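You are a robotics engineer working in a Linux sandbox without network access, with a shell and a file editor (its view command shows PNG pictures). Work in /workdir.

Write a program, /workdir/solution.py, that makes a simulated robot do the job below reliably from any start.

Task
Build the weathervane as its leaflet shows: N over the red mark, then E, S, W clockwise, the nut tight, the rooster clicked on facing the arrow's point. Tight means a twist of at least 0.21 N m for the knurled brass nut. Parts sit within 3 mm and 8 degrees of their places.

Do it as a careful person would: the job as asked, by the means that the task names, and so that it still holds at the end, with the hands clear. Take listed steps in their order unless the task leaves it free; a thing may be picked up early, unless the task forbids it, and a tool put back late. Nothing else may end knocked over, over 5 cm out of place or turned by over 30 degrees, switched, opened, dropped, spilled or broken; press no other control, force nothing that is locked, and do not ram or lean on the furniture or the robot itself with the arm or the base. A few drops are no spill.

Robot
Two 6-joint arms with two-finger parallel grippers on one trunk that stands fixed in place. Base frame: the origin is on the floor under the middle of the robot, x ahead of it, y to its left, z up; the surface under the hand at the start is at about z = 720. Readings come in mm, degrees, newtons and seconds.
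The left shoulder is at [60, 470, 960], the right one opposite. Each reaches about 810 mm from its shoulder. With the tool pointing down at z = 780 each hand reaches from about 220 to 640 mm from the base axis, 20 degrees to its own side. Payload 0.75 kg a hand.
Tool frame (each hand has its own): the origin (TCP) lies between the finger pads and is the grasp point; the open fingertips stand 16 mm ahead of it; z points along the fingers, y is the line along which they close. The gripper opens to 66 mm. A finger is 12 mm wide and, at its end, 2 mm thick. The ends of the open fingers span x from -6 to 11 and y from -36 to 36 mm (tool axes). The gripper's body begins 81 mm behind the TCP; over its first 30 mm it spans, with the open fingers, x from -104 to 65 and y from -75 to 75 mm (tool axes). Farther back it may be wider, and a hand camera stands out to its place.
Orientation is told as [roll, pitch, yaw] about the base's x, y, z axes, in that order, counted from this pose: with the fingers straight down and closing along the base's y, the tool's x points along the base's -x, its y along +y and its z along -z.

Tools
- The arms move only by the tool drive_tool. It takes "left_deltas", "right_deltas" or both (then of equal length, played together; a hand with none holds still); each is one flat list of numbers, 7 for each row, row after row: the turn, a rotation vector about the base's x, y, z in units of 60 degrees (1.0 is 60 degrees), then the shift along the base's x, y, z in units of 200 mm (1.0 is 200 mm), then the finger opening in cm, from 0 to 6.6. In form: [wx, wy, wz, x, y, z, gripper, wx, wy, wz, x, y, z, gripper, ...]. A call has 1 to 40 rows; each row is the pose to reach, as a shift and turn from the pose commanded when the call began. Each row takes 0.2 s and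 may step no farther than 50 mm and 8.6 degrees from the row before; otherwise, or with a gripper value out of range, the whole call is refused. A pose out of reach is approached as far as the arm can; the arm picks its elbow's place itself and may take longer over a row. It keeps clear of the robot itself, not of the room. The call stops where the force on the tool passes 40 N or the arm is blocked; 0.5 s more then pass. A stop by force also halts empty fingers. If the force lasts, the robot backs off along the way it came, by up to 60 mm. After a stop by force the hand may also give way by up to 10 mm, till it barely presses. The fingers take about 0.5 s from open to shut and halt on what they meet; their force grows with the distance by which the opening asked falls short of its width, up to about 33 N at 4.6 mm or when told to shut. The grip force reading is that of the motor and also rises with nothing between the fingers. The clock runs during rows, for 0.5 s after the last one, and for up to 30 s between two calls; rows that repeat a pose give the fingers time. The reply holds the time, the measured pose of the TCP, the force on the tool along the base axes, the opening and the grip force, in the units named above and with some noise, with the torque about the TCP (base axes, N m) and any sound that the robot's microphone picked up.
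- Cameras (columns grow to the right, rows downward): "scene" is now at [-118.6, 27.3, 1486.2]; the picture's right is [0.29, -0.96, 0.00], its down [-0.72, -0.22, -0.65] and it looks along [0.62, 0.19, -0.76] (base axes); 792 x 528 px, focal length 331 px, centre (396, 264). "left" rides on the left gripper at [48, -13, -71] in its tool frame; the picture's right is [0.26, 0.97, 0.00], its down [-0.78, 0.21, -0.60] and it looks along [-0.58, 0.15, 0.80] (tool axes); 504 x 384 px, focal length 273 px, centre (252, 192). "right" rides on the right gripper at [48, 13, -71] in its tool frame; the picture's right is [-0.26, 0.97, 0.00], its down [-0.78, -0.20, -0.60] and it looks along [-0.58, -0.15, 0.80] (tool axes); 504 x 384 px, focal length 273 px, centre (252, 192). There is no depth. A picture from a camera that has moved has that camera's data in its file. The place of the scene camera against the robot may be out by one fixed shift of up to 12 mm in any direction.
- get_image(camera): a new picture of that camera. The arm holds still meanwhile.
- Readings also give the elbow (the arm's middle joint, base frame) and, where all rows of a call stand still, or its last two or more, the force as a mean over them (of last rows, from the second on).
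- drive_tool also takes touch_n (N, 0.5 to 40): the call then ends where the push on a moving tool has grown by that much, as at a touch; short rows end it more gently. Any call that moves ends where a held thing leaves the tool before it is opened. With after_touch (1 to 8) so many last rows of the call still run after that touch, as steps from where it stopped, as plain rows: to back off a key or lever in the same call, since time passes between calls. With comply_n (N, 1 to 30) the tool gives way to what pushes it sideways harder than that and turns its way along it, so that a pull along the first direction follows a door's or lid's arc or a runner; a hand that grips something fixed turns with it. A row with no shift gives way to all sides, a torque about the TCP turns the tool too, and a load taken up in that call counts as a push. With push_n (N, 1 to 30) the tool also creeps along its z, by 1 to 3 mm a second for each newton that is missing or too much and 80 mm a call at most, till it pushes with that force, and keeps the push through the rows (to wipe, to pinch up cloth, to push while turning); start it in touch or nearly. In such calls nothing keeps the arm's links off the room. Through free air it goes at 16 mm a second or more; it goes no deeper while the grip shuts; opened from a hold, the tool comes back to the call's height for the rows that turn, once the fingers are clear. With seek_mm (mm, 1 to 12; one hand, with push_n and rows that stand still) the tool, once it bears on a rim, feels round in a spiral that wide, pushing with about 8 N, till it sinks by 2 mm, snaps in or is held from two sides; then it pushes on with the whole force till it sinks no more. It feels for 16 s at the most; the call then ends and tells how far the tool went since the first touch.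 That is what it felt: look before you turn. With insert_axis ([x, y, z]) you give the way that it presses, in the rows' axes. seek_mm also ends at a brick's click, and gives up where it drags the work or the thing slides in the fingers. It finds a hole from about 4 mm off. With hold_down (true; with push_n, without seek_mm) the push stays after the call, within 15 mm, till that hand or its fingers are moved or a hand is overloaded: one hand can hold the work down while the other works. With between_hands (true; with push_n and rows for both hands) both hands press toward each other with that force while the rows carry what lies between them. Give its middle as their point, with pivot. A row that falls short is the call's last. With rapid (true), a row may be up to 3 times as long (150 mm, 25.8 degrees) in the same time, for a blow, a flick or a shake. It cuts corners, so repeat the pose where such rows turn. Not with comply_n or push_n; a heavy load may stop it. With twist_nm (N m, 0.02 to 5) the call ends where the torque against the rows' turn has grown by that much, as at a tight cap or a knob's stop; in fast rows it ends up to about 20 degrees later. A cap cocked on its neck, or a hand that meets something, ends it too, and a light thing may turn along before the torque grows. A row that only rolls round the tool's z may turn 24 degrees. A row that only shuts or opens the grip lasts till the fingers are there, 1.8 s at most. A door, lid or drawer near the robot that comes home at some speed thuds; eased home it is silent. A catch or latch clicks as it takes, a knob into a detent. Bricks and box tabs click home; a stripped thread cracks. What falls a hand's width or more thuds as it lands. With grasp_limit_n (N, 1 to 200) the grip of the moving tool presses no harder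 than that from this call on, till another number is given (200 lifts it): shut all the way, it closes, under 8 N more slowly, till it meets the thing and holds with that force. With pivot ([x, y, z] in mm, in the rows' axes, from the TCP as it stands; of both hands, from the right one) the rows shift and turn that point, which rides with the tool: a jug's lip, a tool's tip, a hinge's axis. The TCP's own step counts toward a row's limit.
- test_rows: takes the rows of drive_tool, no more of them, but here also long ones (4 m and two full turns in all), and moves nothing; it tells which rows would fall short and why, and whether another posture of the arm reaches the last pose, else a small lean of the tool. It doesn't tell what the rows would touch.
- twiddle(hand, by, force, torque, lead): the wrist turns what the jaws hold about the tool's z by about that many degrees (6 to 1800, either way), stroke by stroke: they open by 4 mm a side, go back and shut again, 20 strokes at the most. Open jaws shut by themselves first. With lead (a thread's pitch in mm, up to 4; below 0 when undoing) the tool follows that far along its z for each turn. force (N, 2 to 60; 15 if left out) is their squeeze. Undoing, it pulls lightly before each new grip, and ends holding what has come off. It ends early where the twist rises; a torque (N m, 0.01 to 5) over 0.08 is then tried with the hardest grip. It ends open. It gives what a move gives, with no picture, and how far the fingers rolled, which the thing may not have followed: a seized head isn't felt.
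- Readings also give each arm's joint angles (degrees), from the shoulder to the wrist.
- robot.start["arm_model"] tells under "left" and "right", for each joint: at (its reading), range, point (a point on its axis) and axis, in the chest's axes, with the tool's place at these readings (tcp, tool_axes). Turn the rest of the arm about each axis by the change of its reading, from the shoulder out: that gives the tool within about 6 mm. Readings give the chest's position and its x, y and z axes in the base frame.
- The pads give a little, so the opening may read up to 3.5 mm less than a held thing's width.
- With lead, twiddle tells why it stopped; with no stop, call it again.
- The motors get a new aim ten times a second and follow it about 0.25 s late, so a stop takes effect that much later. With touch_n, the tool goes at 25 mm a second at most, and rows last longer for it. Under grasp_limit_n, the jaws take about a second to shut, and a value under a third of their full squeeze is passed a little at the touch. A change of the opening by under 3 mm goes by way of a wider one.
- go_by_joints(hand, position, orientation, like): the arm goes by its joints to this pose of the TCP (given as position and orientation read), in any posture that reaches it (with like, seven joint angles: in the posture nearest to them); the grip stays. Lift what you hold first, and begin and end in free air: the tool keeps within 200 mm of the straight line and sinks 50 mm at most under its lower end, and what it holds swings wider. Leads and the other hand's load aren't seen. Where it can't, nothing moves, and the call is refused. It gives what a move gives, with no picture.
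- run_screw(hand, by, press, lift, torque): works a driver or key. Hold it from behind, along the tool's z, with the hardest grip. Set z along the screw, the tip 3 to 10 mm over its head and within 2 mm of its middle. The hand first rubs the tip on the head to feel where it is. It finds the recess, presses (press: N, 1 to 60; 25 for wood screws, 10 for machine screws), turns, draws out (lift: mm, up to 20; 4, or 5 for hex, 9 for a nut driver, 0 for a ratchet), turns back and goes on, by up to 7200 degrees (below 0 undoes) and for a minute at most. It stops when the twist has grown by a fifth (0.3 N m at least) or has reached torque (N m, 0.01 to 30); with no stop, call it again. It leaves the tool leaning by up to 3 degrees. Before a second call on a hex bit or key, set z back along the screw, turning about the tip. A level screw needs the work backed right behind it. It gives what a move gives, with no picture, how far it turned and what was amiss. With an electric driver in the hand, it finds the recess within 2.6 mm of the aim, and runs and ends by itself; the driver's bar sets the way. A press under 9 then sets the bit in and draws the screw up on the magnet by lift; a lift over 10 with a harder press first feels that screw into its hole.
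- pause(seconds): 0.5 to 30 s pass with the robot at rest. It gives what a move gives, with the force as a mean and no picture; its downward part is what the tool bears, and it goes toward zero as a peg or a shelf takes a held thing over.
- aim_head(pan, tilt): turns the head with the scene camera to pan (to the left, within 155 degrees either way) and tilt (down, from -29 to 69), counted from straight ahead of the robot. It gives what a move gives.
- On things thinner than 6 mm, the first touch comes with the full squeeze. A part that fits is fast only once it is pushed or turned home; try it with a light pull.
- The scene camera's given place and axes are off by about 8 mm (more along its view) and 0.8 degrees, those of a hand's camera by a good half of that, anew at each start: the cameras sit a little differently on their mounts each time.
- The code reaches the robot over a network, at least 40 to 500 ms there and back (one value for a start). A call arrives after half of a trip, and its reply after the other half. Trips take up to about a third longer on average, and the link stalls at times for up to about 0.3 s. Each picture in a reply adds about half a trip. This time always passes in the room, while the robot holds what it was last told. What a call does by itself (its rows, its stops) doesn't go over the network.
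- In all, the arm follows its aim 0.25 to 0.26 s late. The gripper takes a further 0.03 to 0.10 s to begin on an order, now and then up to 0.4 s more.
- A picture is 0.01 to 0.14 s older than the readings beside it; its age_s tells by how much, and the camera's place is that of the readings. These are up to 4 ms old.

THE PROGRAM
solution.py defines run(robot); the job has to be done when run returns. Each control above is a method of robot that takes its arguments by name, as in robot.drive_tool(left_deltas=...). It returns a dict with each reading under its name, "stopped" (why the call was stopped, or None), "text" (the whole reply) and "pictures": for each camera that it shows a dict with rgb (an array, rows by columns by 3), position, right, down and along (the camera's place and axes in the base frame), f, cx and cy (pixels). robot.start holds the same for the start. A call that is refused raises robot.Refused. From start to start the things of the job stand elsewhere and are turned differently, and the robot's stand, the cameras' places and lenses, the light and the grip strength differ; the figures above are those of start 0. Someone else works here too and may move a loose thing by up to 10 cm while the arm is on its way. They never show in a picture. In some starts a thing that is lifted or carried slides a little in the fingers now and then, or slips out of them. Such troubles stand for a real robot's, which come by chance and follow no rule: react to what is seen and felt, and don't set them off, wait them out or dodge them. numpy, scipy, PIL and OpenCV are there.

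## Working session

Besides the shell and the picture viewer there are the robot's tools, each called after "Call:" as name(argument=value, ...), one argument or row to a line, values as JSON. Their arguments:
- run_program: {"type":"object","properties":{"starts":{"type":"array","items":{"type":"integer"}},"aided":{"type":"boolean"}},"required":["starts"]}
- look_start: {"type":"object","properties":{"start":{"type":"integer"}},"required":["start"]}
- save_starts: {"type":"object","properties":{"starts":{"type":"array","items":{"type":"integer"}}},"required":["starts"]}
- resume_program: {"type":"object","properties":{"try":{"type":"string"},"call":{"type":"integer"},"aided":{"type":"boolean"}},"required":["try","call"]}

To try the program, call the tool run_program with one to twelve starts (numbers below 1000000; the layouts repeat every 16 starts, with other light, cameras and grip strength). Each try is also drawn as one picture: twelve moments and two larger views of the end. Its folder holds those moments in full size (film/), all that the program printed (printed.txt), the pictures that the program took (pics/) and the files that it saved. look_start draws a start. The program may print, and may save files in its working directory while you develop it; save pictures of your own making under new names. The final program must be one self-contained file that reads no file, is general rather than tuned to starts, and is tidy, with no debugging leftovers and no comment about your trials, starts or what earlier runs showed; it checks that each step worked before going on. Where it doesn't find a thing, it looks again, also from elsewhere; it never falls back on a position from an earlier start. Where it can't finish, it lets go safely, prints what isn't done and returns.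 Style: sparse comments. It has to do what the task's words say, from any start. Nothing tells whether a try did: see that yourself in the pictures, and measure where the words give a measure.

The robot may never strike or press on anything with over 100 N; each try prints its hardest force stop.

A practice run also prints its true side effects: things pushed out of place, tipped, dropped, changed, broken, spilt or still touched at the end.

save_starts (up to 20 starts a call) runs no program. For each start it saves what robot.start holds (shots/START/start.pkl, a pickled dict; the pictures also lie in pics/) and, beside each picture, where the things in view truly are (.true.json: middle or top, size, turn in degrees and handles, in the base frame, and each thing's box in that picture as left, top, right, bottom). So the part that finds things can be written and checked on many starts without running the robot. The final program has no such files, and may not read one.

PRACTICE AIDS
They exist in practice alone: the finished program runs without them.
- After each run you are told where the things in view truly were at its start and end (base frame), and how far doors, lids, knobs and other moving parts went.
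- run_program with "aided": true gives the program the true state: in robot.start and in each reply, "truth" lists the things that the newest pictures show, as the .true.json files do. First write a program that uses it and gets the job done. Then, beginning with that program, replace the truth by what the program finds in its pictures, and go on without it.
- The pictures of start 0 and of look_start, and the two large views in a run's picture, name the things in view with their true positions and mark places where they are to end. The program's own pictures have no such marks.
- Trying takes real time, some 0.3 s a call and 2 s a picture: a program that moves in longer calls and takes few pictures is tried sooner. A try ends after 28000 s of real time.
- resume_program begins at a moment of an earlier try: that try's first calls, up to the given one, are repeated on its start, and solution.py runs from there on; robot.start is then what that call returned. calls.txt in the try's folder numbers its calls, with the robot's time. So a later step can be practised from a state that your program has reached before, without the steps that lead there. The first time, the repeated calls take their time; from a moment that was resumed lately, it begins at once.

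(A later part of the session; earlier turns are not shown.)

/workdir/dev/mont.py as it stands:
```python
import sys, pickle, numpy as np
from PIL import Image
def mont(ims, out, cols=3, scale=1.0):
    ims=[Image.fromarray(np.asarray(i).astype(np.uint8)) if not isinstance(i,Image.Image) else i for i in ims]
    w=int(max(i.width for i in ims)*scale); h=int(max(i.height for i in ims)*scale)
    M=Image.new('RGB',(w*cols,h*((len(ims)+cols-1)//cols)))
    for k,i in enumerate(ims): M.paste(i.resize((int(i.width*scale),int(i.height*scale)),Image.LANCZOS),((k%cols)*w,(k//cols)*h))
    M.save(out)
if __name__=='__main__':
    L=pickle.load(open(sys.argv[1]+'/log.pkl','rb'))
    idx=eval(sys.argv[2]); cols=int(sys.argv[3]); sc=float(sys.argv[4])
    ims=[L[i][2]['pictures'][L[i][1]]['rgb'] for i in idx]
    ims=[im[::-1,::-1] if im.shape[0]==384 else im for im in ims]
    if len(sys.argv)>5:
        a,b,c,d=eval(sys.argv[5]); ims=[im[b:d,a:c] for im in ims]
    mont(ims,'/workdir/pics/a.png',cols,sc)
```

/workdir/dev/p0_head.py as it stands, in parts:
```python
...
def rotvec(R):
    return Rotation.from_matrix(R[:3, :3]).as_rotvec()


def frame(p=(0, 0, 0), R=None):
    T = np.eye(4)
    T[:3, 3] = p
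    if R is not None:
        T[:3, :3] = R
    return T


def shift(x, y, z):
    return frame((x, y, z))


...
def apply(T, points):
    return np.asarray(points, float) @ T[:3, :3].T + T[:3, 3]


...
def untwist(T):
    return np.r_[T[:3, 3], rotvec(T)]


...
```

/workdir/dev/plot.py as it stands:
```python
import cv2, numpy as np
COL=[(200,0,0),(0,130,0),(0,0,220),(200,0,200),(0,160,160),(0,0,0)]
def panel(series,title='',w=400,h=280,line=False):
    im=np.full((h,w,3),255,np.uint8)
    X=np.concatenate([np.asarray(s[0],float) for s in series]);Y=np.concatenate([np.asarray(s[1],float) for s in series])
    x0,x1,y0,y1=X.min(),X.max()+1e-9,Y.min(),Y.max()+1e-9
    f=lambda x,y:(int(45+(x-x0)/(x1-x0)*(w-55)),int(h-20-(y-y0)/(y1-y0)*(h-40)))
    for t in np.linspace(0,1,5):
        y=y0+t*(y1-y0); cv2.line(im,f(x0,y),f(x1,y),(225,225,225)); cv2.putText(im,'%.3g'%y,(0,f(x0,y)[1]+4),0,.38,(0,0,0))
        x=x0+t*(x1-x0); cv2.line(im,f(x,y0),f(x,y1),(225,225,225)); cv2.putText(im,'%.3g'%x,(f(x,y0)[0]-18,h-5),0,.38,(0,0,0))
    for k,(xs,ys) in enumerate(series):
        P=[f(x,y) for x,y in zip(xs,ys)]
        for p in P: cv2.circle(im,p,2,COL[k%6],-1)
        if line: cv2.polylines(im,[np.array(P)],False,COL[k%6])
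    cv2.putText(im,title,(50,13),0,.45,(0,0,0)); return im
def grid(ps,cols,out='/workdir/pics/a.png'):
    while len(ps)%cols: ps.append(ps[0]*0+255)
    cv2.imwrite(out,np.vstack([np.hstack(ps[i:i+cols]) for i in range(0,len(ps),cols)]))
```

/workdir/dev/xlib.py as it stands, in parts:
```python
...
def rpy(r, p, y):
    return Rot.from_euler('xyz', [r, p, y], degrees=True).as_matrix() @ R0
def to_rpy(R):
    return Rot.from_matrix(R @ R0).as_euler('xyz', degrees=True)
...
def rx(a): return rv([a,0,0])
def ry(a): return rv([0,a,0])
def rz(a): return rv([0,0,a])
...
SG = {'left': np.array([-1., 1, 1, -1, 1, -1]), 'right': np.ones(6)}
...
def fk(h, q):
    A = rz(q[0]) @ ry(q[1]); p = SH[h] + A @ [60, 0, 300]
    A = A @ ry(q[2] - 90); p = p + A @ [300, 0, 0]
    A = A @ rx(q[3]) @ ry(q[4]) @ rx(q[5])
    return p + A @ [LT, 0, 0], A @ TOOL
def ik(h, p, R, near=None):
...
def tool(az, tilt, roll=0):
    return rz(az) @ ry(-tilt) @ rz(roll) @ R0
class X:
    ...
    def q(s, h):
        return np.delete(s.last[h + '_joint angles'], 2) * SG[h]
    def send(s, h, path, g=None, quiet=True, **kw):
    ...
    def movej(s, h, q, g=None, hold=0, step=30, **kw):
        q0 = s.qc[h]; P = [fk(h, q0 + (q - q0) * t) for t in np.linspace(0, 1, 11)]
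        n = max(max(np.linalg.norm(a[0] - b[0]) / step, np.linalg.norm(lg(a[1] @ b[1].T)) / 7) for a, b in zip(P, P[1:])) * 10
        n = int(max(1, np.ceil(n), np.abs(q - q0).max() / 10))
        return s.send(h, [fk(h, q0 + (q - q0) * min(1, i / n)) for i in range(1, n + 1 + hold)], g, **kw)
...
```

View /workdir/pics/a.png

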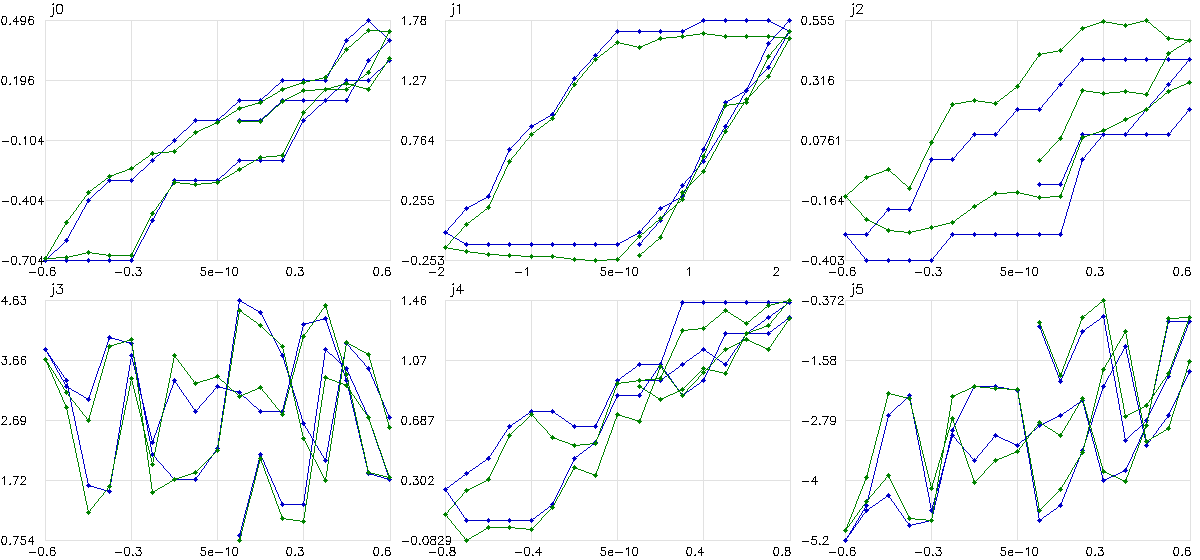

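```bash
cd /workdir/dev; cat > e2.py <<'EOF'
def run(robot):
    x = X(robot); h='right'; rec=[]
    np.set_printoptions(precision=2,suppress=True,linewidth=200)
    home = {h: np.array([sg*25., -15, 95, 0, 90, sg*25]) for h, sg in (('left', -1), ('right', 1))}
    x.movej('left', home['left'])
    p0, R = np.array([400., -60, 930]), tool(50, 0)
    q0 = ik(h, p0, R); print(q0)
    x.movej(h, q0); robot.pause(seconds=20)
    def series(tag, f, n=14):
        P=[]
        for k in range(n):
            r = x.last = f(k); P.append(np.r_[r[h+'_position'], r[h+'_orientation'], x.q(h)-q0, r[h+'_force'], r['t']])
        P=np.array(P); P[:,-1]=np.gradient(P[:,-1]); rec.append((tag,P))
        print(tag, 'mean', P.mean(0)[:6], 'dt', P[:,-1].mean()); print('   sd', P.std(0)[:-1])
    d=lambda k: p0+[0,0,0.01*(k%2*2-1)]
    series('tiny1', lambda k: x.send(h, [(d(k), R)]))
    series('tiny4', lambda k: x.send(h, [(d(k), R)]*4))
    series('touch', lambda k: x.send(h, [(d(k), R)], touch_n=30))
    series('small', lambda k: x.send(h, [(p0+[0,0,0.3*(k%2*2-1)], R)]))
    series('ret', lambda k: x.send(h, [(p0+[0,0,15], R),(p0+[0,0,30], R),(p0+[0,0,30], R),(p0+[0,0,20], R),(p0+[0,0,10], R),(p0, R)]))
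    series('retslow', lambda k: x.send(h, [(p0+[0,0,15], R),(p0+[0,0,30], R),(p0+[0,0,30], R)]+[(p0+[0,0,z], R) for z in (20,10,7,5,4,3,2,1,0,0,0)]))
    series('grip', lambda k: x.send(h, [(p0, R)]*2, g=3+k%2))
    series('joints', lambda k: robot.go_by_joints(hand=h, position=list(p0+[0,0,0.01*(k%2)]), orientation=list(to_rpy(R))), 8)
    pickle.dump(rec, open('rec.pkl', 'wb'))
EOF
cat xlib.py e2.py > ../solution.py
```

```text
(no output)
```

Call:
run_program(
  starts=[1],
  aided=true,
)

```text
start 1: the program ran to its end; ended at 180 s after 109 calls; force stops 0; side effects: none; picture: runs/010_start1/film.png
truly, at the start (base frame, mm): weathervane base middle [488.0, 11.0, 831.0], turned -90.0 degrees; louvred cupola middle [544.0, 114.0, 755.0], turned 11.0 degrees; copper roof middle [502.0, 231.0, 746.0], turned -90.0 degrees; large copper ball middle [283.0, -11.0, 743.0], turned -15.0 degrees; compass cross middle [367.0, 180.0, 737.0], turned -90.0 degrees; small copper ball middle [369.0, -72.0, 739.0], turned 105.0 degrees; north letter middle [321.0, -120.0, 754.0], turned -90.0 degrees; east letter middle [383.0, -190.0, 754.0], turned -90.0 degrees; south letter middle [321.0, -190.0, 754.0], turned -90.0 degrees; west letter middle [383.0, -120.0, 754.0], turned -90.0 degrees; vane arrow middle [523.0, -149.0, 746.0], turned -90.0 degrees; knurled brass nut middle [410.0, -249.0, 736.0], turned -166.0 degrees; painted rooster middle [458.0, -149.0, 777.0], turned -90.0 degrees; grey parts board middle [418.0, 11.0, 730.0], turned -90.0 degrees; single flag base middle [640.0, 125.0, 741.0], turned -90.0 degrees
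truly, at the end (base frame, mm): weathervane base middle [488.0, 11.0, 831.0], turned -90.0 degrees; louvred cupola middle [544.0, 114.0, 755.0], turned 11.0 degrees; copper roof middle [502.0, 231.0, 746.0], turned -90.0 degrees; large copper ball middle [283.0, -11.0, 743.0], turned -15.0 degrees; compass cross middle [367.0, 180.0, 737.0], turned -90.0 degrees; small copper ball middle [369.0, -72.0, 739.0], turned 105.0 degrees; north letter middle [321.0, -120.0, 754.0], turned -90.0 degrees; east letter middle [383.0, -190.0, 754.0], turned -90.0 degrees; south letter middle [321.0, -190.0, 754.0], turned -90.0 degrees; west letter middle [383.0, -120.0, 754.0], turned -90.0 degrees; vane arrow middle [523.0, -149.0, 746.0], turned -90.0 degrees; knurled brass nut middle [410.0, -249.0, 736.0], turned -166.0 degrees; painted rooster middle [458.0, -149.0, 777.0], turned -90.0 degrees; grey parts board middle [418.0, 11.0, 730.0], turned -90.0 degrees; single flag base middle [640.0, 125.0, 741.0], turned -90.0 degrees; long-staffed vintage flag cloth middle [624.0, 555.0, 1067.0]
[50.33 38.55 56.69 -0.   84.76  0.33]
tiny1 mean [396.39 -61.34 927.44   0.3    0.9   49.8 ] dt 0.821428571428571
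   sd [0.08 0.05 0.28 0.   0.   0.   0.   0.05 0.   0.   0.   0.   0.33 0.79 0.58]
tiny4 mean [396.47 -61.19 926.48   0.3    0.99  49.89] dt 1.425
   sd [0.12 0.08 0.28 0.   0.03 0.03 0.   0.05 0.   0.   0.   0.   0.51 0.47 0.46]
touch mean [396.5  -61.2  925.72   0.3    1.05  49.9 ] dt 0.8214285714285714
   sd [0.   0.   0.13 0.   0.05 0.   0.   0.   0.   0.   0.   0.   0.52 0.49 0.49]
small mean [397.44 -60.76 927.71   0.3    0.94  49.9 ] dt 0.8250000000000003
   sd [0.53 0.12 0.69 0.   0.06 0.   0.04 0.05 0.2  0.   0.09 0.05 2.57 3.14 1.33]
ret mean [399.31 -60.26 931.04   0.3    0.72  49.9 ] dt 1.8178571428571426
   sd [0.35 0.38 1.06 0.   0.12 0.   0.05 0.05 0.23 0.   0.14 0.   0.91 0.99 0.39]
retslow mean [399.46 -60.28 929.46   0.3    0.88  49.9 ] dt 3.4250000000000003
   sd [0.26 0.28 0.99 0.   0.1  0.   0.   0.06 0.18 0.   0.1  0.   1.23 1.84 0.94]
grip mean [399.61 -60.87 928.     0.06   1.02  49.98] dt 1.4678571428571447
   sd [0.16 0.33 0.42 0.19 0.08 0.07 0.06 0.03 0.12 0.19 0.17 0.05 5.07 6.26 2.68]
joints mean [399.55 -61.15 922.65  -0.2    1.    50.1 ] dt 0.8249999999999957
   sd [0.17 0.18 0.67 0.   0.07 0.   0.   0.   0.1  0.04 0.04 0.   1.34 1.3  1.03]
```

```bash
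cd /workdir/dev; python3 -c "
import pickle,numpy as np
np.set_printoptions(precision=2,suppress=True,linewidth=200)
for t,P in pickle.load(open('../runs/010_start1/rec.pkl','rb')):
    if t in('small','ret','grip','retslow'): print(t); print(P[:11])
"
```

```text
small
[[396.6  -61.1  925.6    0.3    1.1   49.9    0.07   0.35   0.21   0.3    0.54   0.17 -13.5  -16.    -4.3    0.9 ]
 [396.7  -60.9  927.1    0.3    1.    49.9    0.07   0.45  -0.09   0.3    0.74   0.17 -13.6  -15.4   -5.8    0.85]
 [396.8  -60.9  927.3    0.3    1.    49.9    0.07   0.45  -0.09   0.3    0.74   0.17 -13.   -15.4   -4.1    0.8 ]
 [396.9  -60.8  927.4    0.3    1.    49.9    0.07   0.45  -0.19   0.3    0.74   0.17 -11.7  -13.8   -4.     0.8 ]
 [397.   -60.7  927.5    0.3    1.    49.9    0.07   0.45  -0.19   0.3    0.74   0.17 -10.7  -13.8   -3.6    0.8 ]
 [397.3  -60.7  927.9    0.3    0.9   49.9    0.07   0.45  -0.29   0.3    0.84   0.17 -15.2  -17.2   -4.8    0.85]
 [397.5  -60.7  928.1    0.3    0.9   49.9    0.07   0.45  -0.29   0.3    0.84   0.07  -8.    -7.4   -0.7    0.85]
 [397.7  -60.7  928.1    0.3    0.9   49.9    0.07   0.45  -0.39   0.3    0.84   0.07 -10.4  -11.4   -2.3    0.8 ]
 [397.8  -60.7  928.2    0.3    0.9   49.9    0.07   0.45  -0.39   0.3    0.84   0.07 -10.3  -12.8   -3.3    0.8 ]
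 [397.8  -60.7  928.1    0.3    0.9   49.9    0.07   0.45  -0.39   0.3    0.84   0.07  -9.4  -10.3   -2.1    0.85]
 [397.9  -60.7  928.1    0.3    0.9   49.9    0.07   0.45  -0.49   0.3    0.84   0.07  -9.2   -9.7   -2.2    0.85]]
ret
[[398.7  -60.3  930.6    0.3    0.8   49.9   -0.03   0.55  -0.99   0.3    1.24  -0.03   5.6    8.4    5.5    1.9 ]
 [399.7  -59.7  932.3    0.3    0.5   49.9   -0.03   0.55  -1.29   0.3    1.34  -0.03   5.     6.6    6.2    1.85]
 [399.2  -60.2  930.3    0.3    0.7   49.9   -0.03   0.55  -0.99   0.3    1.14  -0.03   6.3    7.8    6.     1.8 ]
 [399.   -60.5  930.1    0.3    0.8   49.9   -0.03   0.55  -0.99   0.3    1.24  -0.03   7.6    8.7    5.1    1.8 ]
 [399.1  -60.5  931.1    0.3    0.7   49.9   -0.03   0.55  -1.19   0.3    1.34  -0.03   7.     7.1    5.9    1.8 ]
 [398.9  -60.8  930.8    0.3    0.8   49.9   -0.03   0.55  -1.09   0.3    1.44  -0.03   7.3    8.8    5.7    1.8 ]
 [399.6  -59.7  932.6    0.3    0.6   49.9   -0.03   0.55  -1.49   0.3    1.54  -0.03   5.5    6.     5.4    1.8 ]
 [399.4  -60.5  930.5    0.3    0.8   49.9   -0.03   0.65  -1.09   0.3    1.34  -0.03   6.     7.2    5.5    1.85]
 [399.3  -60.6  930.2    0.3    0.8   49.9   -0.13   0.65  -1.09   0.3    1.24  -0.03   6.1    8.2    6.1    1.85]
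 [399.4  -60.6  930.9    0.3    0.8   49.9   -0.13   0.65  -1.19   0.3    1.44  -0.03   7.2    7.3    5.6    1.8 ]
 [399.4  -60.5  930.     0.3    0.8   49.9   -0.13   0.65  -0.99   0.3    1.24  -0.03   6.7    7.9    6.4    1.8 ]]
retslow
[[399.   -60.5  929.7    0.3    0.9   49.9   -0.13   0.65  -1.09   0.3    1.34  -0.13   6.6    7.9    5.5    3.5 ]
 [399.6  -60.2  930.8    0.3    0.7   49.9   -0.13   0.75  -1.39   0.3    1.44  -0.13   5.4    6.2    5.9    3.45]
 [399.3  -60.6  929.     0.3    0.9   49.9   -0.13   0.75  -0.99   0.3    1.24  -0.13   7.5    9.     5.8    3.4 ]
 [399.7  -59.8  931.6    0.3    0.7   49.9   -0.13   0.75  -1.59   0.3    1.54  -0.13   4.8    5.3    5.     3.4 ]
 [399.5  -60.2  929.3    0.3    0.9   49.9   -0.13   0.75  -1.19   0.3    1.34  -0.13   7.2    8.7    4.9    3.4 ]
 [399.3  -60.4  929.1    0.3    0.9   49.9   -0.13   0.75  -1.19   0.3    1.34  -0.13   2.8    3.4    2.8    3.45]
 [400.   -59.6  931.     0.3    0.7   49.9   -0.13   0.85  -1.59   0.3    1.54  -0.13   6.     6.2    5.5    3.45]
 [399.1  -60.7  928.     0.3    1.    49.9   -0.13   0.85  -0.99   0.3    1.24  -0.13   7.1    8.8    6.1    3.4 ]
 [399.3  -60.4  928.8    0.3    0.9   49.9   -0.13   0.85  -1.19   0.3    1.34  -0.13   5.9    7.1    5.5    3.4 ]
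 [399.3  -60.4  929.6    0.3    1.    49.9   -0.13   0.85  -1.39   0.3    1.54  -0.13   5.1    4.7    3.3    3.45]
 [399.5  -60.2  929.6    0.3    0.9   49.9   -0.13   0.85  -1.29   0.3    1.44  -0.13   6.3    8.6    5.3    3.45]]
grip
[[399.6  -60.7  927.6    0.3    1.    49.9   -0.13   0.85  -0.99   0.3    1.14  -0.13   8.1    9.6    4.8    1.7 ]
 [399.5  -60.9  927.7    0.2    1.1   49.9   -0.13   0.85  -0.99   0.2    1.24  -0.13  -5.9   -6.6   -2.     1.45]
 [399.6  -60.3  927.5    0.3    0.9   49.9   -0.13   0.85  -0.99   0.3    1.04  -0.13   9.8   11.6    4.4    1.55]
 [399.6  -60.5  927.4    0.3    0.9   49.9   -0.13   0.85  -0.99   0.3    1.04  -0.13  -5.2   -7.3   -3.7    1.55]
 [399.6  -60.6  927.6    0.2    0.9   49.9   -0.03   0.85  -0.99   0.2    1.14  -0.13  -5.1   -8.    -2.9    1.4 ]
 [399.6  -60.6  927.8    0.2    1.    50.    -0.03   0.85  -0.99   0.2    1.14  -0.13  -6.1   -6.6   -3.1    1.4 ]
 [399.6  -60.7  927.9    0.1    1.    50.    -0.03   0.85  -1.09   0.1    1.24  -0.13  -5.9   -7.5   -3.4    1.45]
 [399.6  -60.8  928.1    0.1    1.    50.    -0.03   0.85  -1.09   0.1    1.24  -0.13  -5.2   -7.1   -2.5    1.35]
 [399.4  -60.9  928.     0.     1.    50.    -0.03   0.85  -1.09   0.     1.34  -0.13  -5.1   -7.1   -2.2    1.3 ]
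 [399.4  -61.   928.2    0.     1.1   50.    -0.03   0.85  -1.19   0.     1.44  -0.13  -6.    -7.1   -3.1    1.45]
 [399.5  -61.1  928.3   -0.1    1.1   50.    -0.03   0.85  -1.19  -0.1    1.44  -0.03  -5.1   -7.5   -3.1    1.35]]
```

```bash
cd /workdir/dev
cat > a8.py <<'EOF'
from dl import *
import xlib
from scipy.optimize import least_squares
from plot import *
M=[]
for run in ('005_start0','005_start7','005_start8','008_start1'):
    M+=[(run,)+m for m in pickle.load(open(f'../runs/{run}/moves.pkl','rb'))]
def chain(h,q,c):
    T=shift(60+c[0],(470+c[1])*(1 if h=='left' else -1),960+c[2]); F=[]
    T=T@rz(q[0]); F.append((T,2)); T=T@ry(q[1]); F.append((T,1)); T=T@shift(60+c[3],0,300+c[4])@ry(q[2]-90); F.append((T,1))
    T=T@shift(300+c[5],0,0)@rx(q[3]); F.append((T,0)); T=T@ry(q[4]); F.append((T,1)); T=T@rx(q[5]); F.append((T,0))
    return T@shift(199.8+c[6],c[7],c[8])@frame(R=xlib.TOOL),F
Q=[(h,np.delete(r[h+'_joint angles'],2)*xlib.SG[h],frame(r[h+'_position'],xlib.rpy(*r[h+'_orientation']))) for run,h,a,b,r in M]
f=lambda c:np.array([untwist(inv(chain(h,q+c[9:],c)[0])@T)*[1,1,1,300,300,300] for h,q,T in Q])
r=least_squares(lambda c:np.r_[f(c).ravel(),c*.1],np.zeros(15)); print(r.x,f(r.x).std(0),f(0*r.x).std(0),f(0*r.x).mean(0))
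r=least_squares(lambda c:np.r_[f(np.r_[c,np.zeros(6)]).ravel(),c*.1],np.zeros(9)); print(r.x,f(np.r_[r.x,np.zeros(6)]).std(0))
def grav(h,q):
    T,F=chain(h,q,np.zeros(9))
    Ms=[(0.79,apply(F[1][0],(20,0,207)),1),(0.32,apply(F[2][0],(105,0,0)),2),(0.41,apply(F[3][0],(-50,0,0)),3),(0.115,apply(F[4][0],(46,0,0)),4),(0.6,apply(T,(-10,0,-100)),5)]
    return np.array([sum(m*9.81*np.cross((p-F[j][0][:3,3])/1e3,(0,0,-1))@F[j][0][:3,F[j][1]] for m,p,k in Ms if k>=j) for j in range(6)])
ps=[]
R=[(run+h,b,np.sign(b-a)*(np.abs(b-a)>3),np.delete(r[h+'_joint angles'],2)*xlib.SG[h]-b,grav(h,b)) for run,h,a,b,r in M if a is not None and b is not None and not r['stopped'] and abs(b[4])>15]
for j in range(6):
    X=[[(x[4][j] if j else x[1][0],x[3][j]) for x in R if x[2][j]==s and abs(x[3][j])<4] for s in (1,-1)]
    ps.append(panel([tuple(zip(*x)) for x in X],'j%d err vs gravity'%j))
    for key in sorted(set(x[0] for x in R)):
        A=np.array([[1,x[4][j],-x[2][j],-x[2][j]*abs(x[4][j])] for x in R if x[0]==key and x[2][j] and abs(x[3][j])<4]); y=np.array([x[3][j] for x in R if x[0]==key and x[2][j] and abs(x[3][j])<4])
        c=np.linalg.solve(A.T@A+np.diag([.3,.01,.01,.3]),A.T@y); print(j,key,len(y),c,'%.2f'%(y-A@c).std())
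grid(ps,3)
EOF
python3 a8.py
```

```text
[-0.01  0.01 -0.19 -0.06 -0.17  0.05 -0.1   0.05  0.06 -0.   -0.1   0.07  0.   -0.   -0.01] [0.28 0.24 0.29 0.27 0.28 0.35] [0.31 0.33 0.31 0.25 0.28 0.35] [ 0.18  0.01 -0.27 -0.03 -0.26 -0.  ]
[ 0.02 -0.02 -0.   -0.5  -0.03  0.07 -0.08  0.03  0.05] [0.27 0.24 0.29 0.25 0.28 0.35]
0 005_start0left 27 [0.23 0.   0.08 0.  ] 0.13
0 005_start0right 25 [-0.1   0.    0.11  0.  ] 0.13
0 005_start7left 27 [0.1  0.   0.13 0.  ] 0.20
0 005_start7right 25 [-0.03  0.    0.17  0.  ] 0.17
0 005_start8left 26 [0.2  0.   0.12 0.  ] 0.15
0 005_start8right 26 [-0.1  0.   0.1  0. ] 0.16
0 008_start1left 10 [0.29 0.   0.24 0.  ] 0.11
0 008_start1right 13 [-0.02  0.    0.18  0.  ] 0.13
1 005_start0left 26 [-0.75  0.21  1.09 -0.03] 0.45
1 005_start0right 27 [-0.8   0.23  1.73 -0.12] 0.38
1 005_start7left 25 [-1.09  0.31  2.07 -0.14] 0.44
1 005_start7right 27 [-0.86  0.25  1.32 -0.04] 0.39
1 005_start8left 26 [-1.    0.3   1.69 -0.11] 0.49
1 005_start8right 28 [-0.95  0.24  1.67 -0.1 ] 0.32
1 008_start1left 23 [-0.57  0.13  2.18 -0.14] 0.36
1 008_start1right 34 [-1.02  0.25  0.67  0.08] 0.49
2 005_start0left 30 [ 0.21 -0.27 -2.26  0.74] 0.65
2 005_start0right 28 [ 0.44 -0.26 -0.35  0.17] 0.68
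2 005_start7left 30 [ 0.09 -0.32 -2.77  0.89] 0.73
2 005_start7right 28 [ 0.66 -0.33 -2.09  0.71] 0.66
2 005_start8left 31 [ 0.54 -0.57 -2.31  0.74] 0.73
2 005_start8right 28 [ 0.47 -0.27 -0.55  0.24] 0.58
2 008_start1left 20 [ 1.36 -0.57 -0.26  0.18] 0.64
2 008_start1right 33 [ 1.67 -0.63 -0.11  0.15] 0.70
3 005_start0left 24 [-0.49  0.8   0.15 -0.17] 0.35
3 005_start0right 23 [0.16 0.12 0.19 0.33] 0.38
3 005_start7left 24 [-0.39  0.46  0.19 -0.05] 0.40
3 005_start7right 23 [ 0.12 -0.46  0.21  0.42] 0.37
3 005_start8left 26 [-0.49  0.61  0.23  0.02] 0.45
3 005_start8right 22 [0.14 0.37 0.23 0.19] 0.51
3 008_start1left 1 [-0.02  0.01  0.48  0.  ] 0.00
3 008_start1right 15 [0.43 0.67 0.24 0.24] 0.31
4 005_start0left 31 [1.32 1.12 0.18 0.3 ] 0.76
4 005_start0right 29 [ 1.41 -2.6  -0.01  1.03] 0.48
4 005_start7left 31 [ 1.32  0.99  0.23 -0.44] 0.54
4 005_start7right 28 [ 1.16 -1.44  0.09  0.44] 0.50
4 005_start8left 31 [ 1.78  0.3   0.26 -0.08] 0.67
4 005_start8right 27 [ 1.37 -2.05  0.19  0.39] 0.49
4 008_start1left 22 [0.96 0.37 0.14 0.6 ] 0.44
4 008_start1right 44 [ 1.14 -2.17  0.1   0.91] 0.48
5 005_start0left 31 [0.67 1.3  0.33 0.13] 0.40
5 005_start0right 28 [-0.23 -1.2   0.2   0.04] 0.35
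5 005_start7left 31 [0.33 1.95 0.38 0.12] 0.51
5 005_start7right 28 [-0.31 -2.11  0.28  0.07] 0.38
5 005_start8left 31 [0.49 2.11 0.43 0.14] 0.46
5 005_start8right 31 [-0.16 -0.56  0.21  0.06] 0.48
5 008_start1left 10 [0.35 0.12 0.05 0.01] 0.32
5 008_start1right 23 [-0.49  0.16  0.35 -0.  ] 0.50
```

View /workdir/pics/a.png

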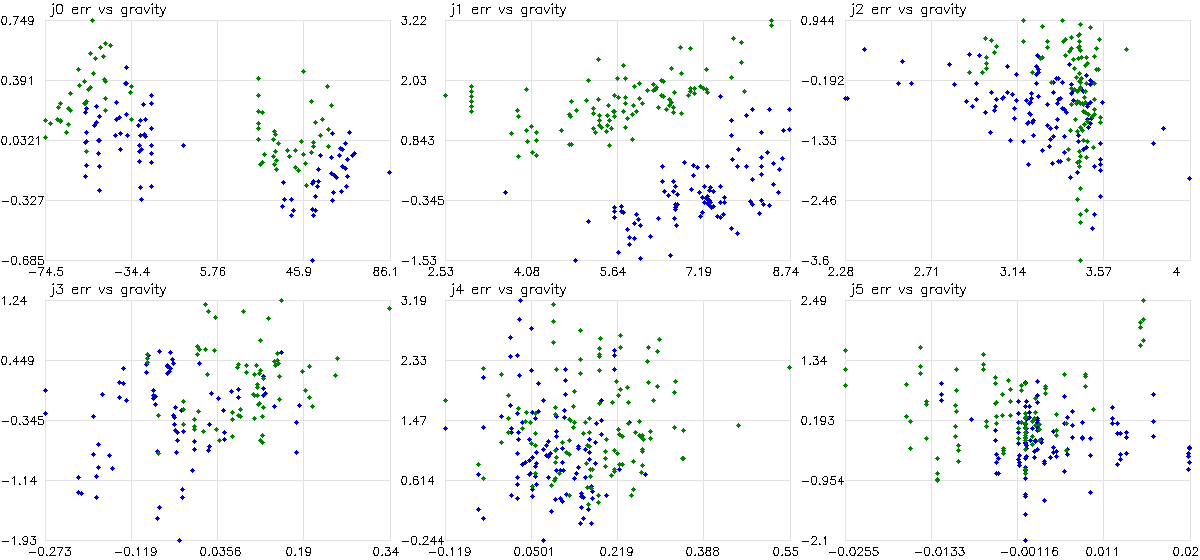

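```bash
cd /workdir/dev; python3 - <<'EOF'
s=open('a8.py').read()
s=s[:s.index('ps=[]')].replace("r=least_squares","#")
s+='''
c0=np.zeros(9); c0[3]=-.45
def jac(h,q):
    T,F=chain(h,q,c0); J=np.zeros((6,6))
    for j,(A,k) in enumerate(F): J[:3,j]=np.cross(A[:3,k],T[:3,3]-A[:3,3])*DEG; J[3:,j]=A[:3,k]
    return T,J
from scipy.optimize import fsolve
R=[]
for run,h,a,b,r in M:
    if a is None or b is None or r['stopped'] or abs(b[4])<15: continue
    q=np.delete(r[h+'_joint angles'],2)*xlib.SG[h]; C=frame(*xlib.fk(h,b)); T,J=jac(h,b)
    b2=b+np.linalg.solve(J,np.r_[C[:3,3]-T[:3,3],rotvec(C@inv(T))/DEG])
    if np.abs(q-b2).max()<6: R.append((run+h,h,b2,np.sign(b-a)*(np.abs(b-a)>3),q-b2,grav(h,b),J,C))
out=[[] for j in range(6)]
for key in sorted(set(x[0] for x in R)):
  for mode in (0,1,2):
    A=[];y=[];jj=[];xx=[]
    for k,h,b,s,e,g,J,C in R:
        if k!=key: continue
        Ji=np.linalg.inv(J)
        if mode==2: Ji=Ji@np.kron(np.eye(2),C[:3,:3])
        for j in range(6):
            if s[j]: A.append(np.r_[Ji[j]*(mode>0),-s[j]*np.eye(6)[j],g[j]*np.eye(6)[j],np.eye(6)[j]]); y.append(e[j]); jj.append(j); xx.append((b,s[j]))
    A=np.array(A);y=np.array(y);jj=np.array(jj)
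    c=np.linalg.solve(A.T@A+np.diag([.001]*3+[.03]*3+[.01]*6+[.1]*6+[.3]*6),A.T@y); e=y-A@c
    print(key,mode,'off',c[:6],'band',c[6:12],'k',c[12:18],'c',c[18:],'res',np.array([e[jj==j].std() for j in range(6)]))
'''
open('a9.py','w').write(s)
EOF
python3 a9.py
```

```text
005_start0left 0 off [0. 0. 0. 0. 0. 0.] band [0.08 0.89 0.26 0.16 0.24 0.33] k [ 0.    0.19 -0.28  0.42  0.81  0.16] c [ 0.23 -0.7   0.41 -0.49  1.36  0.67] res [0.13 0.45 0.67 0.35 0.76 0.4 ]
005_start0left 1 off [ 3.66  4.4   6.67 -0.64  0.82  1.35] band [0.13 1.03 0.45 0.05 0.29 0.16] k [ 0.    0.25  0.08 -0.26  0.61  0.02] c [-0.82 -0.65 -0.    0.62  0.16  0.68] res [0.11 0.14 0.2  0.21 0.35 0.22]
005_start0left 2 off [ 0.67  0.37 -6.44  0.5   0.05  0.29] band [0.18 1.08 0.59 0.09 0.33 0.27] k [0.   0.18 0.06 0.12 1.08 0.09] c [ 0.05 -0.1  -0.17 -0.08  0.24  0.03] res [0.1  0.12 0.24 0.21 0.21 0.29]
005_start0right 0 off [0. 0. 0. 0. 0. 0.] band [0.11 0.94 0.23 0.22 0.1  0.2 ] k [ 0.    0.18 -0.22  0.13 -1.3  -0.13] c [-0.1  -0.5   0.44  0.15  1.23 -0.22] res [0.13 0.4  0.67 0.38 0.52 0.35]
005_start0right 1 off [ 2.81 -2.21  5.57  0.73  0.57 -1.08] band [0.17 1.01 0.41 0.15 0.13 0.13] k [ 0.    0.23  0.12 -0.36  0.14  0.08] c [ 0.65 -0.52 -0.03 -0.69  0.24 -0.36] res [0.2  0.2  0.22 0.22 0.29 0.21]
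005_start0right 2 off [ 1.36  0.11 -5.21 -0.31 -0.03 -0.09] band [0.23 0.99 0.47 0.14 0.2  0.26] k [ 0.    0.15 -0.03  0.2   0.42 -0.28] c [ 0.01  0.24 -0.12  0.02  0.34 -0.01] res [0.14 0.17 0.32 0.25 0.27 0.27]
005_start7left 0 off [0. 0. 0. 0. 0. 0.] band [0.13 1.13 0.25 0.2  0.19 0.38] k [ 0.    0.25 -0.34  0.26  0.59  0.24] c [ 0.1  -0.71  0.33 -0.39  1.33  0.33] res [0.2  0.47 0.74 0.39 0.55 0.51]
005_start7left 1 off [ 1.88  0.57  3.83 -0.51  0.9   0.8 ] band [0.13 1.22 0.45 0.08 0.24 0.19] k [ 0.    0.22  0.08 -0.71  1.04  0.26] c [-0.49 -0.66  0.03  0.71  0.14  0.26] res [0.15 0.36 0.58 0.22 0.34 0.32]
005_start7left 2 off [ 1.68 -1.01 -4.96  0.5   0.05  0.08] band [0.24 1.27 0.49 0.15 0.25 0.4 ] k [ 0.    0.24 -0.18  0.19  0.7  -0.01] c [ 0.02 -0.13 -0.06  0.01  0.56  0.01] res [0.21 0.38 0.64 0.26 0.35 0.37]
005_start7right 0 off [0. 0. 0. 0. 0. 0.] band [0.17 1.03 0.3  0.24 0.13 0.28] k [ 0.    0.23 -0.32 -0.27 -0.74 -0.23] c [-0.03 -0.78  0.74  0.12  1.05 -0.31] res [0.17 0.4  0.68 0.37 0.51 0.39]
005_start7right 1 off [ 1.43 -1.    3.57  0.49  0.48 -0.63] band [0.2  1.07 0.44 0.19 0.17 0.21] k [ 0.    0.25 -0.07 -0.9   0.25 -0.03] c [ 0.43 -0.78  0.41 -0.54  0.32 -0.32] res [0.2  0.33 0.55 0.3  0.4  0.3 ]
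005_start7right 2 off [ 3.01  0.38 -3.68 -0.33  0.11 -0.17] band [0.31 1.09 0.48 0.17 0.21 0.38] k [ 0.    0.22 -0.33 -0.53  0.65 -0.48] c [ 0.06 -0.15  0.52 -0.02  0.46 -0.02] res [0.23 0.26 0.36 0.3  0.31 0.33]
005_start8left 0 off [0. 0. 0. 0. 0. 0.] band [0.12 1.01 0.18 0.25 0.25 0.42] k [ 0.    0.27 -0.58  0.33  0.21  0.26] c [ 0.2  -0.84  0.76 -0.49  1.77  0.49] res [0.15 0.51 0.74 0.45 0.67 0.46]
005_start8left 1 off [ 5.18  1.92  7.14 -0.9   0.84  1.6 ] band [0.13 1.15 0.35 0.17 0.3  0.22] k [ 0.    0.26  0.12 -0.49  0.81  0.21] c [-0.85 -0.76 -0.09  0.78  0.32  0.71] res [0.14 0.22 0.26 0.27 0.32 0.23]
005_start8left 2 off [ 1.55  0.18 -8.23  0.47 -0.01  0.11] band [0.28 1.22 0.47 0.22 0.29 0.42] k [ 0.    0.24 -0.16  0.08  0.63 -0.03] c [ 0.01  0.19 -0.28 -0.06  0.47  0.01] res [0.16 0.17 0.3  0.28 0.26 0.32]
005_start8right 0 off [0. 0. 0. 0. 0. 0.] band [0.1  0.99 0.26 0.25 0.21 0.21] k [ 0.    0.19 -0.24  0.28 -1.17 -0.06] c [-0.1  -0.62  0.49  0.15  1.24 -0.16] res [0.16 0.35 0.57 0.51 0.5  0.48]
005_start8right 1 off [ 1.63 -1.15  8.29  0.78  0.37 -0.9 ] band [0.15 1.08 0.33 0.17 0.22 0.16] k [ 0.    0.26  0.21 -0.26 -0.54  0.24] c [ 0.42 -0.46 -0.29 -0.55  0.22 -0.37] res [0.19 0.17 0.24 0.32 0.34 0.32]
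005_start8right 2 off [ 0.65  0.67 -5.78 -0.37 -0.1  -0.02] band [0.2  1.05 0.44 0.19 0.29 0.26] k [ 0.    0.16  0.08  0.53  0.32 -0.15] c [-0.03  0.13 -0.38 -0.04  0.31 -0.  ] res [0.12 0.13 0.29 0.32 0.26 0.36]
008_start1left 0 off [0. 0. 0. 0. 0. 0.] band [0.24 1.28 0.33 2.26 0.22 0.42] k [ 0.    0.06 -0.61  0.36  0.48 -0.07] c [ 0.29 -0.1   1.62  1.55  0.94 -0.01] res [0.11 0.4  0.64 0.01 0.45 1.27]
008_start1left 1 off [-2.37 -1.21  9.21 -0.47  0.13 -0.49] band [0.3  1.22 0.47 0.27 0.32 0.15] k [ 0.    0.19  0.13  0.07 -0.62  0.  ] c [ 0.37  0.07 -0.17  0.29 -0.08 -0.11] res [0.15 0.2  0.27 0.   0.3  0.15]
008_start1left 2 off [ 6.44 -0.81 -5.15  0.51  1.35  0.15] band [ 0.26  1.32  0.55 -0.24  0.29  0.25] k [ 0.    0.11 -0.76  0.05  0.84 -0.02] c [ 0.19  0.31  2.04  0.26 -0.89  0.02] res [0.12 0.32 0.48 0.   0.4  0.16]
008_start1right 0 off [0. 0. 0. 0. 0. 0.] band [0.18 1.19 0.37 0.27 0.17 0.35] k [ 0.    0.26 -0.64  0.41 -1.44  0.02] c [-0.02 -1.17  1.84  0.45  1.08 -0.48] res [0.13 0.5  0.69 0.31 0.5  0.5 ]
008_start1right 1 off [ 5.05  1.43  9.37  0.88 -0.71  0.38] band [0.18 1.01 0.52 0.28 0.26 0.28] k [0.   0.22 0.1  0.57 0.   0.  ] c [ 0.45 -0.33  0.53  0.16  0.59  0.53] res [0.25 0.3  0.44 0.23 0.42 0.3 ]
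008_start1right 2 off [ 1.53  1.89 -4.42 -0.57 -0.1  -0.25] band [0.24 1.13 0.52 0.26 0.24 0.31] k [ 0.    0.2  -0.4   0.76  1.96 -0.  ] c [-0.16 -0.22  1.12 -0.03  0.34 -0.03] res [0.15 0.36 0.43 0.3  0.26 0.43]
```

```bash
cd /workdir/dev; python3 - <<'EOF'
s=open('a9.py').read()
s=s[:s.index('out=[[]')]
s+='''
for key in sorted(set(x[0] for x in R)):
  for mode in ((1,0,0,1,0),(0,1,0,1,0),(1,1,0,1,0),(1,1,1,1,1)):
    A=[];y=[];jj=[]
    for k,h,b,s,e,g,J,C in R:
        if k!=key: continue
        Ji=np.linalg.inv(J)
        for j in range(6):
            if s[j]: A.append(np.r_[Ji[j,:3]*mode[0],Ji[j,:3]@C[:3,:3]*mode[1],Ji[j,3:]*mode[2],Ji[j,3:]@C[:3,:3]*mode[3],-s[j]*np.eye(6)[j],g[j]*np.eye(6)[j],np.eye(6)[j]*mode[4]]); y.append(e[j]); jj.append(j)
    A=np.array(A);y=np.array(y);jj=np.array(jj)
    c=np.linalg.solve(A.T@A+np.diag([.001]*6+[.03]*6+[.01]*6+[.1]*6+[.3]*6),A.T@y); e=y-A@c
    np.set_printoptions(precision=1); t=str(c[:6])+str(c[6:12]); np.set_printoptions(precision=2,linewidth=250)
    if '005' in key: print(key[9:],t,'band',c[12:18],'k',c[19:23],'res',np.array([e[jj==j].std() for j in range(6)]),c[24:] if mode[4] else '')
for s in (0,7,8):
    S=pickle.load(open(f'../shots/{s}/start.pkl','rb')); print(S['left_position'],S['left_orientation'],S['right_position'],S['right_orientation'])
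'''
open('a9.py','w').write(s)
EOF
python3 a9.py
```

```text
0left [-0.3  1.5  9.2  0.   0.   0. ][ 0.   0.   0.   0.5 -0.1  0.2] band [0.13 1.05 0.47 0.04 0.3  0.12] k [ 0.19  0.1  -0.07 -0.13] res [0.09 0.14 0.23 0.14 0.2  0.2 ] 
0left [ 0.   0.   0.   0.8  0.3 -7.1][0.  0.  0.  0.5 0.1 0.3] band [0.18 1.1  0.63 0.08 0.31 0.26] k [0.17 0.02 0.02 1.7 ] res [0.11 0.12 0.25 0.22 0.19 0.29] 
0left [-0.6  1.4  7.2 -0.5  0.3 -2.2][ 0.   0.   0.   0.5 -0.1  0.2] band [0.14 1.09 0.54 0.06 0.32 0.16] k [0.2  0.09 0.26 0.04] res [0.09 0.12 0.18 0.13 0.19 0.2 ] 
0left [ 1.7  4.3  5.2 -0.6 -0.8 -2.7][ 0.2  0.2  0.6  0.6 -0.2  0.4] band [0.15 1.08 0.53 0.   0.28 0.14] k [0.22 0.09 0.04 0.44] res [0.09 0.11 0.15 0.13 0.18 0.18] [-0.36 -0.26 -0.1  -0.03 -0.13  0.04]
0right [-0.1 -0.7  8.2  0.   0.   0. ][ 0.   0.   0.  -0.3 -0.4 -0.1] band [0.18 1.02 0.41 0.14 0.15 0.18] k [0.2  0.1  0.54 0.05] res [0.1  0.17 0.25 0.12 0.23 0.18] 
0right [ 0.   0.   0.   1.5  0.3 -5.8][ 0.   0.   0.  -0.3 -0.  -0.1] band [0.24 1.03 0.48 0.13 0.17 0.25] k [ 0.2  -0.06  0.05  1.62] res [0.15 0.18 0.32 0.26 0.28 0.26] 
0right [ 0.1 -0.7  7.7  0.1  0.2 -0.5][ 0.   0.   0.  -0.3 -0.3 -0. ] band [0.18 1.02 0.41 0.14 0.16 0.18] k [0.2  0.1  0.53 0.06] res [0.1  0.17 0.26 0.12 0.22 0.17] 
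0right [ 1.1 -1.7  7.2  0.1  0.4 -0.2][ 0.3  0.3 -0.5 -0.2 -0.3 -0.2] band [0.19 1.02 0.41 0.13 0.13 0.19] k [0.21 0.1  0.41 0.3 ] res [0.13 0.17 0.22 0.12 0.21 0.16] [ 0.33 -0.12 -0.04 -0.34 -0.   -0.02]
7left [ 0.5 -1.1  7.4  0.   0.   0. ][ 0.   0.   0.   0.4 -0.3  0.1] band [0.14 1.27 0.51 0.12 0.21 0.24] k [0.17 0.14 0.69 0.89] res [0.16 0.33 0.54 0.16 0.26 0.29] 
7left [ 0.   0.   0.   2.  -0.9 -6.6][0.  0.  0.  0.5 0.1 0.1] band [0.26 1.33 0.59 0.13 0.2  0.38] k [ 0.24 -0.17 -0.14  2.18] res [0.23 0.39 0.65 0.25 0.37 0.35] 
7left [ 0.8 -1.1 11.2  0.7 -0.3  4.2][ 0.   0.   0.   0.5 -0.2  0. ] band [0.11 1.21 0.37 0.08 0.18 0.17] k [0.15 0.17 0.17 0.57] res [0.17 0.32 0.48 0.13 0.25 0.29] 
7left [ 1.1 -0.3 10.1  0.5 -0.5  4.3][ 0.1  0.2  0.1  0.4 -0.2 -0. ] band [0.11 1.25 0.35 0.07 0.17 0.16] k [0.22 0.12 0.04 0.6 ] res [0.17 0.31 0.48 0.12 0.25 0.28] [-0.12 -0.55  0.13  0.11  0.   -0.  ]
7right [-1.   0.3  7.4  0.   0.   0. ][ 0.   0.   0.  -0.3 -0.5 -0.3] band [0.23 1.07 0.45 0.18 0.16 0.32] k [0.21 0.05 1.02 0.72] res [0.15 0.25 0.38 0.21 0.25 0.29] 
7right [ 0.   0.   0.   3.3  0.6 -4.9][ 0.   0.   0.  -0.3  0.1 -0.2] band [0.34 1.1  0.49 0.16 0.17 0.38] k [ 0.22 -0.17 -0.8   2.07] res [0.25 0.25 0.36 0.3  0.34 0.33] 
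7right [-0.7  0.3  8.   1.7  0.3  0.9][ 0.   0.   0.  -0.3 -0.2 -0.3] band [0.25 1.09 0.44 0.15 0.17 0.29] k [ 0.21  0.02 -0.15  0.46] res [0.17 0.22 0.34 0.21 0.24 0.28] 
7right [-2.   2.4 10.6  1.6 -0.3  1.9][ 0.1 -0.3  0.5 -0.3 -0.2 -0.1] band [0.22 1.1  0.44 0.17 0.17 0.28] k [ 0.21 -0.08  0.13  0.36] res [0.16 0.21 0.32 0.2  0.23 0.28] [-0.31  0.05  0.51  0.16  0.03 -0.01]
8left [ 0.6 -0.2 10.2  0.   0.   0. ][ 0.   0.   0.   0.6 -0.2  0. ] band [0.15 1.19 0.4  0.16 0.26 0.19] k [0.21 0.08 0.08 0.17] res [0.1  0.18 0.22 0.18 0.16 0.21] 
8left [ 0.   0.   0.   1.7  0.1 -9.4][0.  0.  0.  0.5 0.  0.1] band [0.29 1.29 0.54 0.2  0.24 0.4 ] k [ 0.28 -0.21 -0.22  1.91] res [0.17 0.2  0.32 0.27 0.28 0.31] 
8left [ 0.4 -0.8  9.1  0.1  0.8 -1.2][ 0.   0.   0.   0.5 -0.2  0.1] band [0.16 1.21 0.43 0.17 0.28 0.2 ] k [0.21 0.08 0.21 0.25] res [0.1  0.15 0.2  0.16 0.16 0.21] 
8left [ 1.   0.6  7.1  0.   0.5 -2. ][ 0.1  0.3  0.4  0.4 -0.3  0.3] band [0.17 1.21 0.42 0.12 0.26 0.2 ] k [0.22 0.09 0.01 0.49] res [0.09 0.15 0.2  0.15 0.16 0.2 ] [-0.16 -0.15 -0.14  0.03 -0.12  0.03]
8right [-0.9 -0.9  9.1  0.   0.   0. ][ 0.   0.   0.  -0.3 -0.3 -0. ] band [0.18 1.09 0.35 0.13 0.23 0.21] k [ 0.22  0.06  0.43 -0.28] res [0.11 0.16 0.27 0.2  0.25 0.24] 
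8right [ 0.   0.   0.   0.9  0.6 -6.4][ 0.   0.   0.  -0.4 -0.1 -0. ] band [0.21 1.09 0.46 0.19 0.27 0.26] k [ 0.19 -0.03  0.21  1.34] res [0.13 0.15 0.31 0.32 0.28 0.35] 
8right [-0.8 -0.9  8.  -0.6  0.2 -1. ][ 0.   0.   0.  -0.3 -0.4 -0. ] band [0.17 1.09 0.36 0.13 0.24 0.22] k [ 0.22  0.07  0.85 -0.11] res [0.12 0.16 0.25 0.21 0.24 0.24] 
8right [-1.  -1.7  5.5 -0.7  0.5 -2.3][-0.1  0.3 -0.3 -0.3 -0.4 -0.2] band [0.18 1.06 0.36 0.11 0.25 0.22] k [ 0.2   0.1   0.63 -0.33] res [0.12 0.15 0.24 0.2  0.25 0.22] [ 0.05  0.09 -0.27 -0.08 -0.01 -0.02]
[281.0, 72.3, 1064.0] [0.6, 0.3, -0.2] [321.2, -149.6, 1060.5] [-0.6, 0.3, 0.0]
[327.4, 135.9, 1019.5] [0.6, 0.4, 0.0] [370.5, -194.9, 1033.6] [-0.4, 0.5, 0.1]
[344.2, 82.3, 968.3] [0.6, 0.4, 0.0] [325.5, -139.5, 1046.5] [-0.6, 0.4, 0.0]
```

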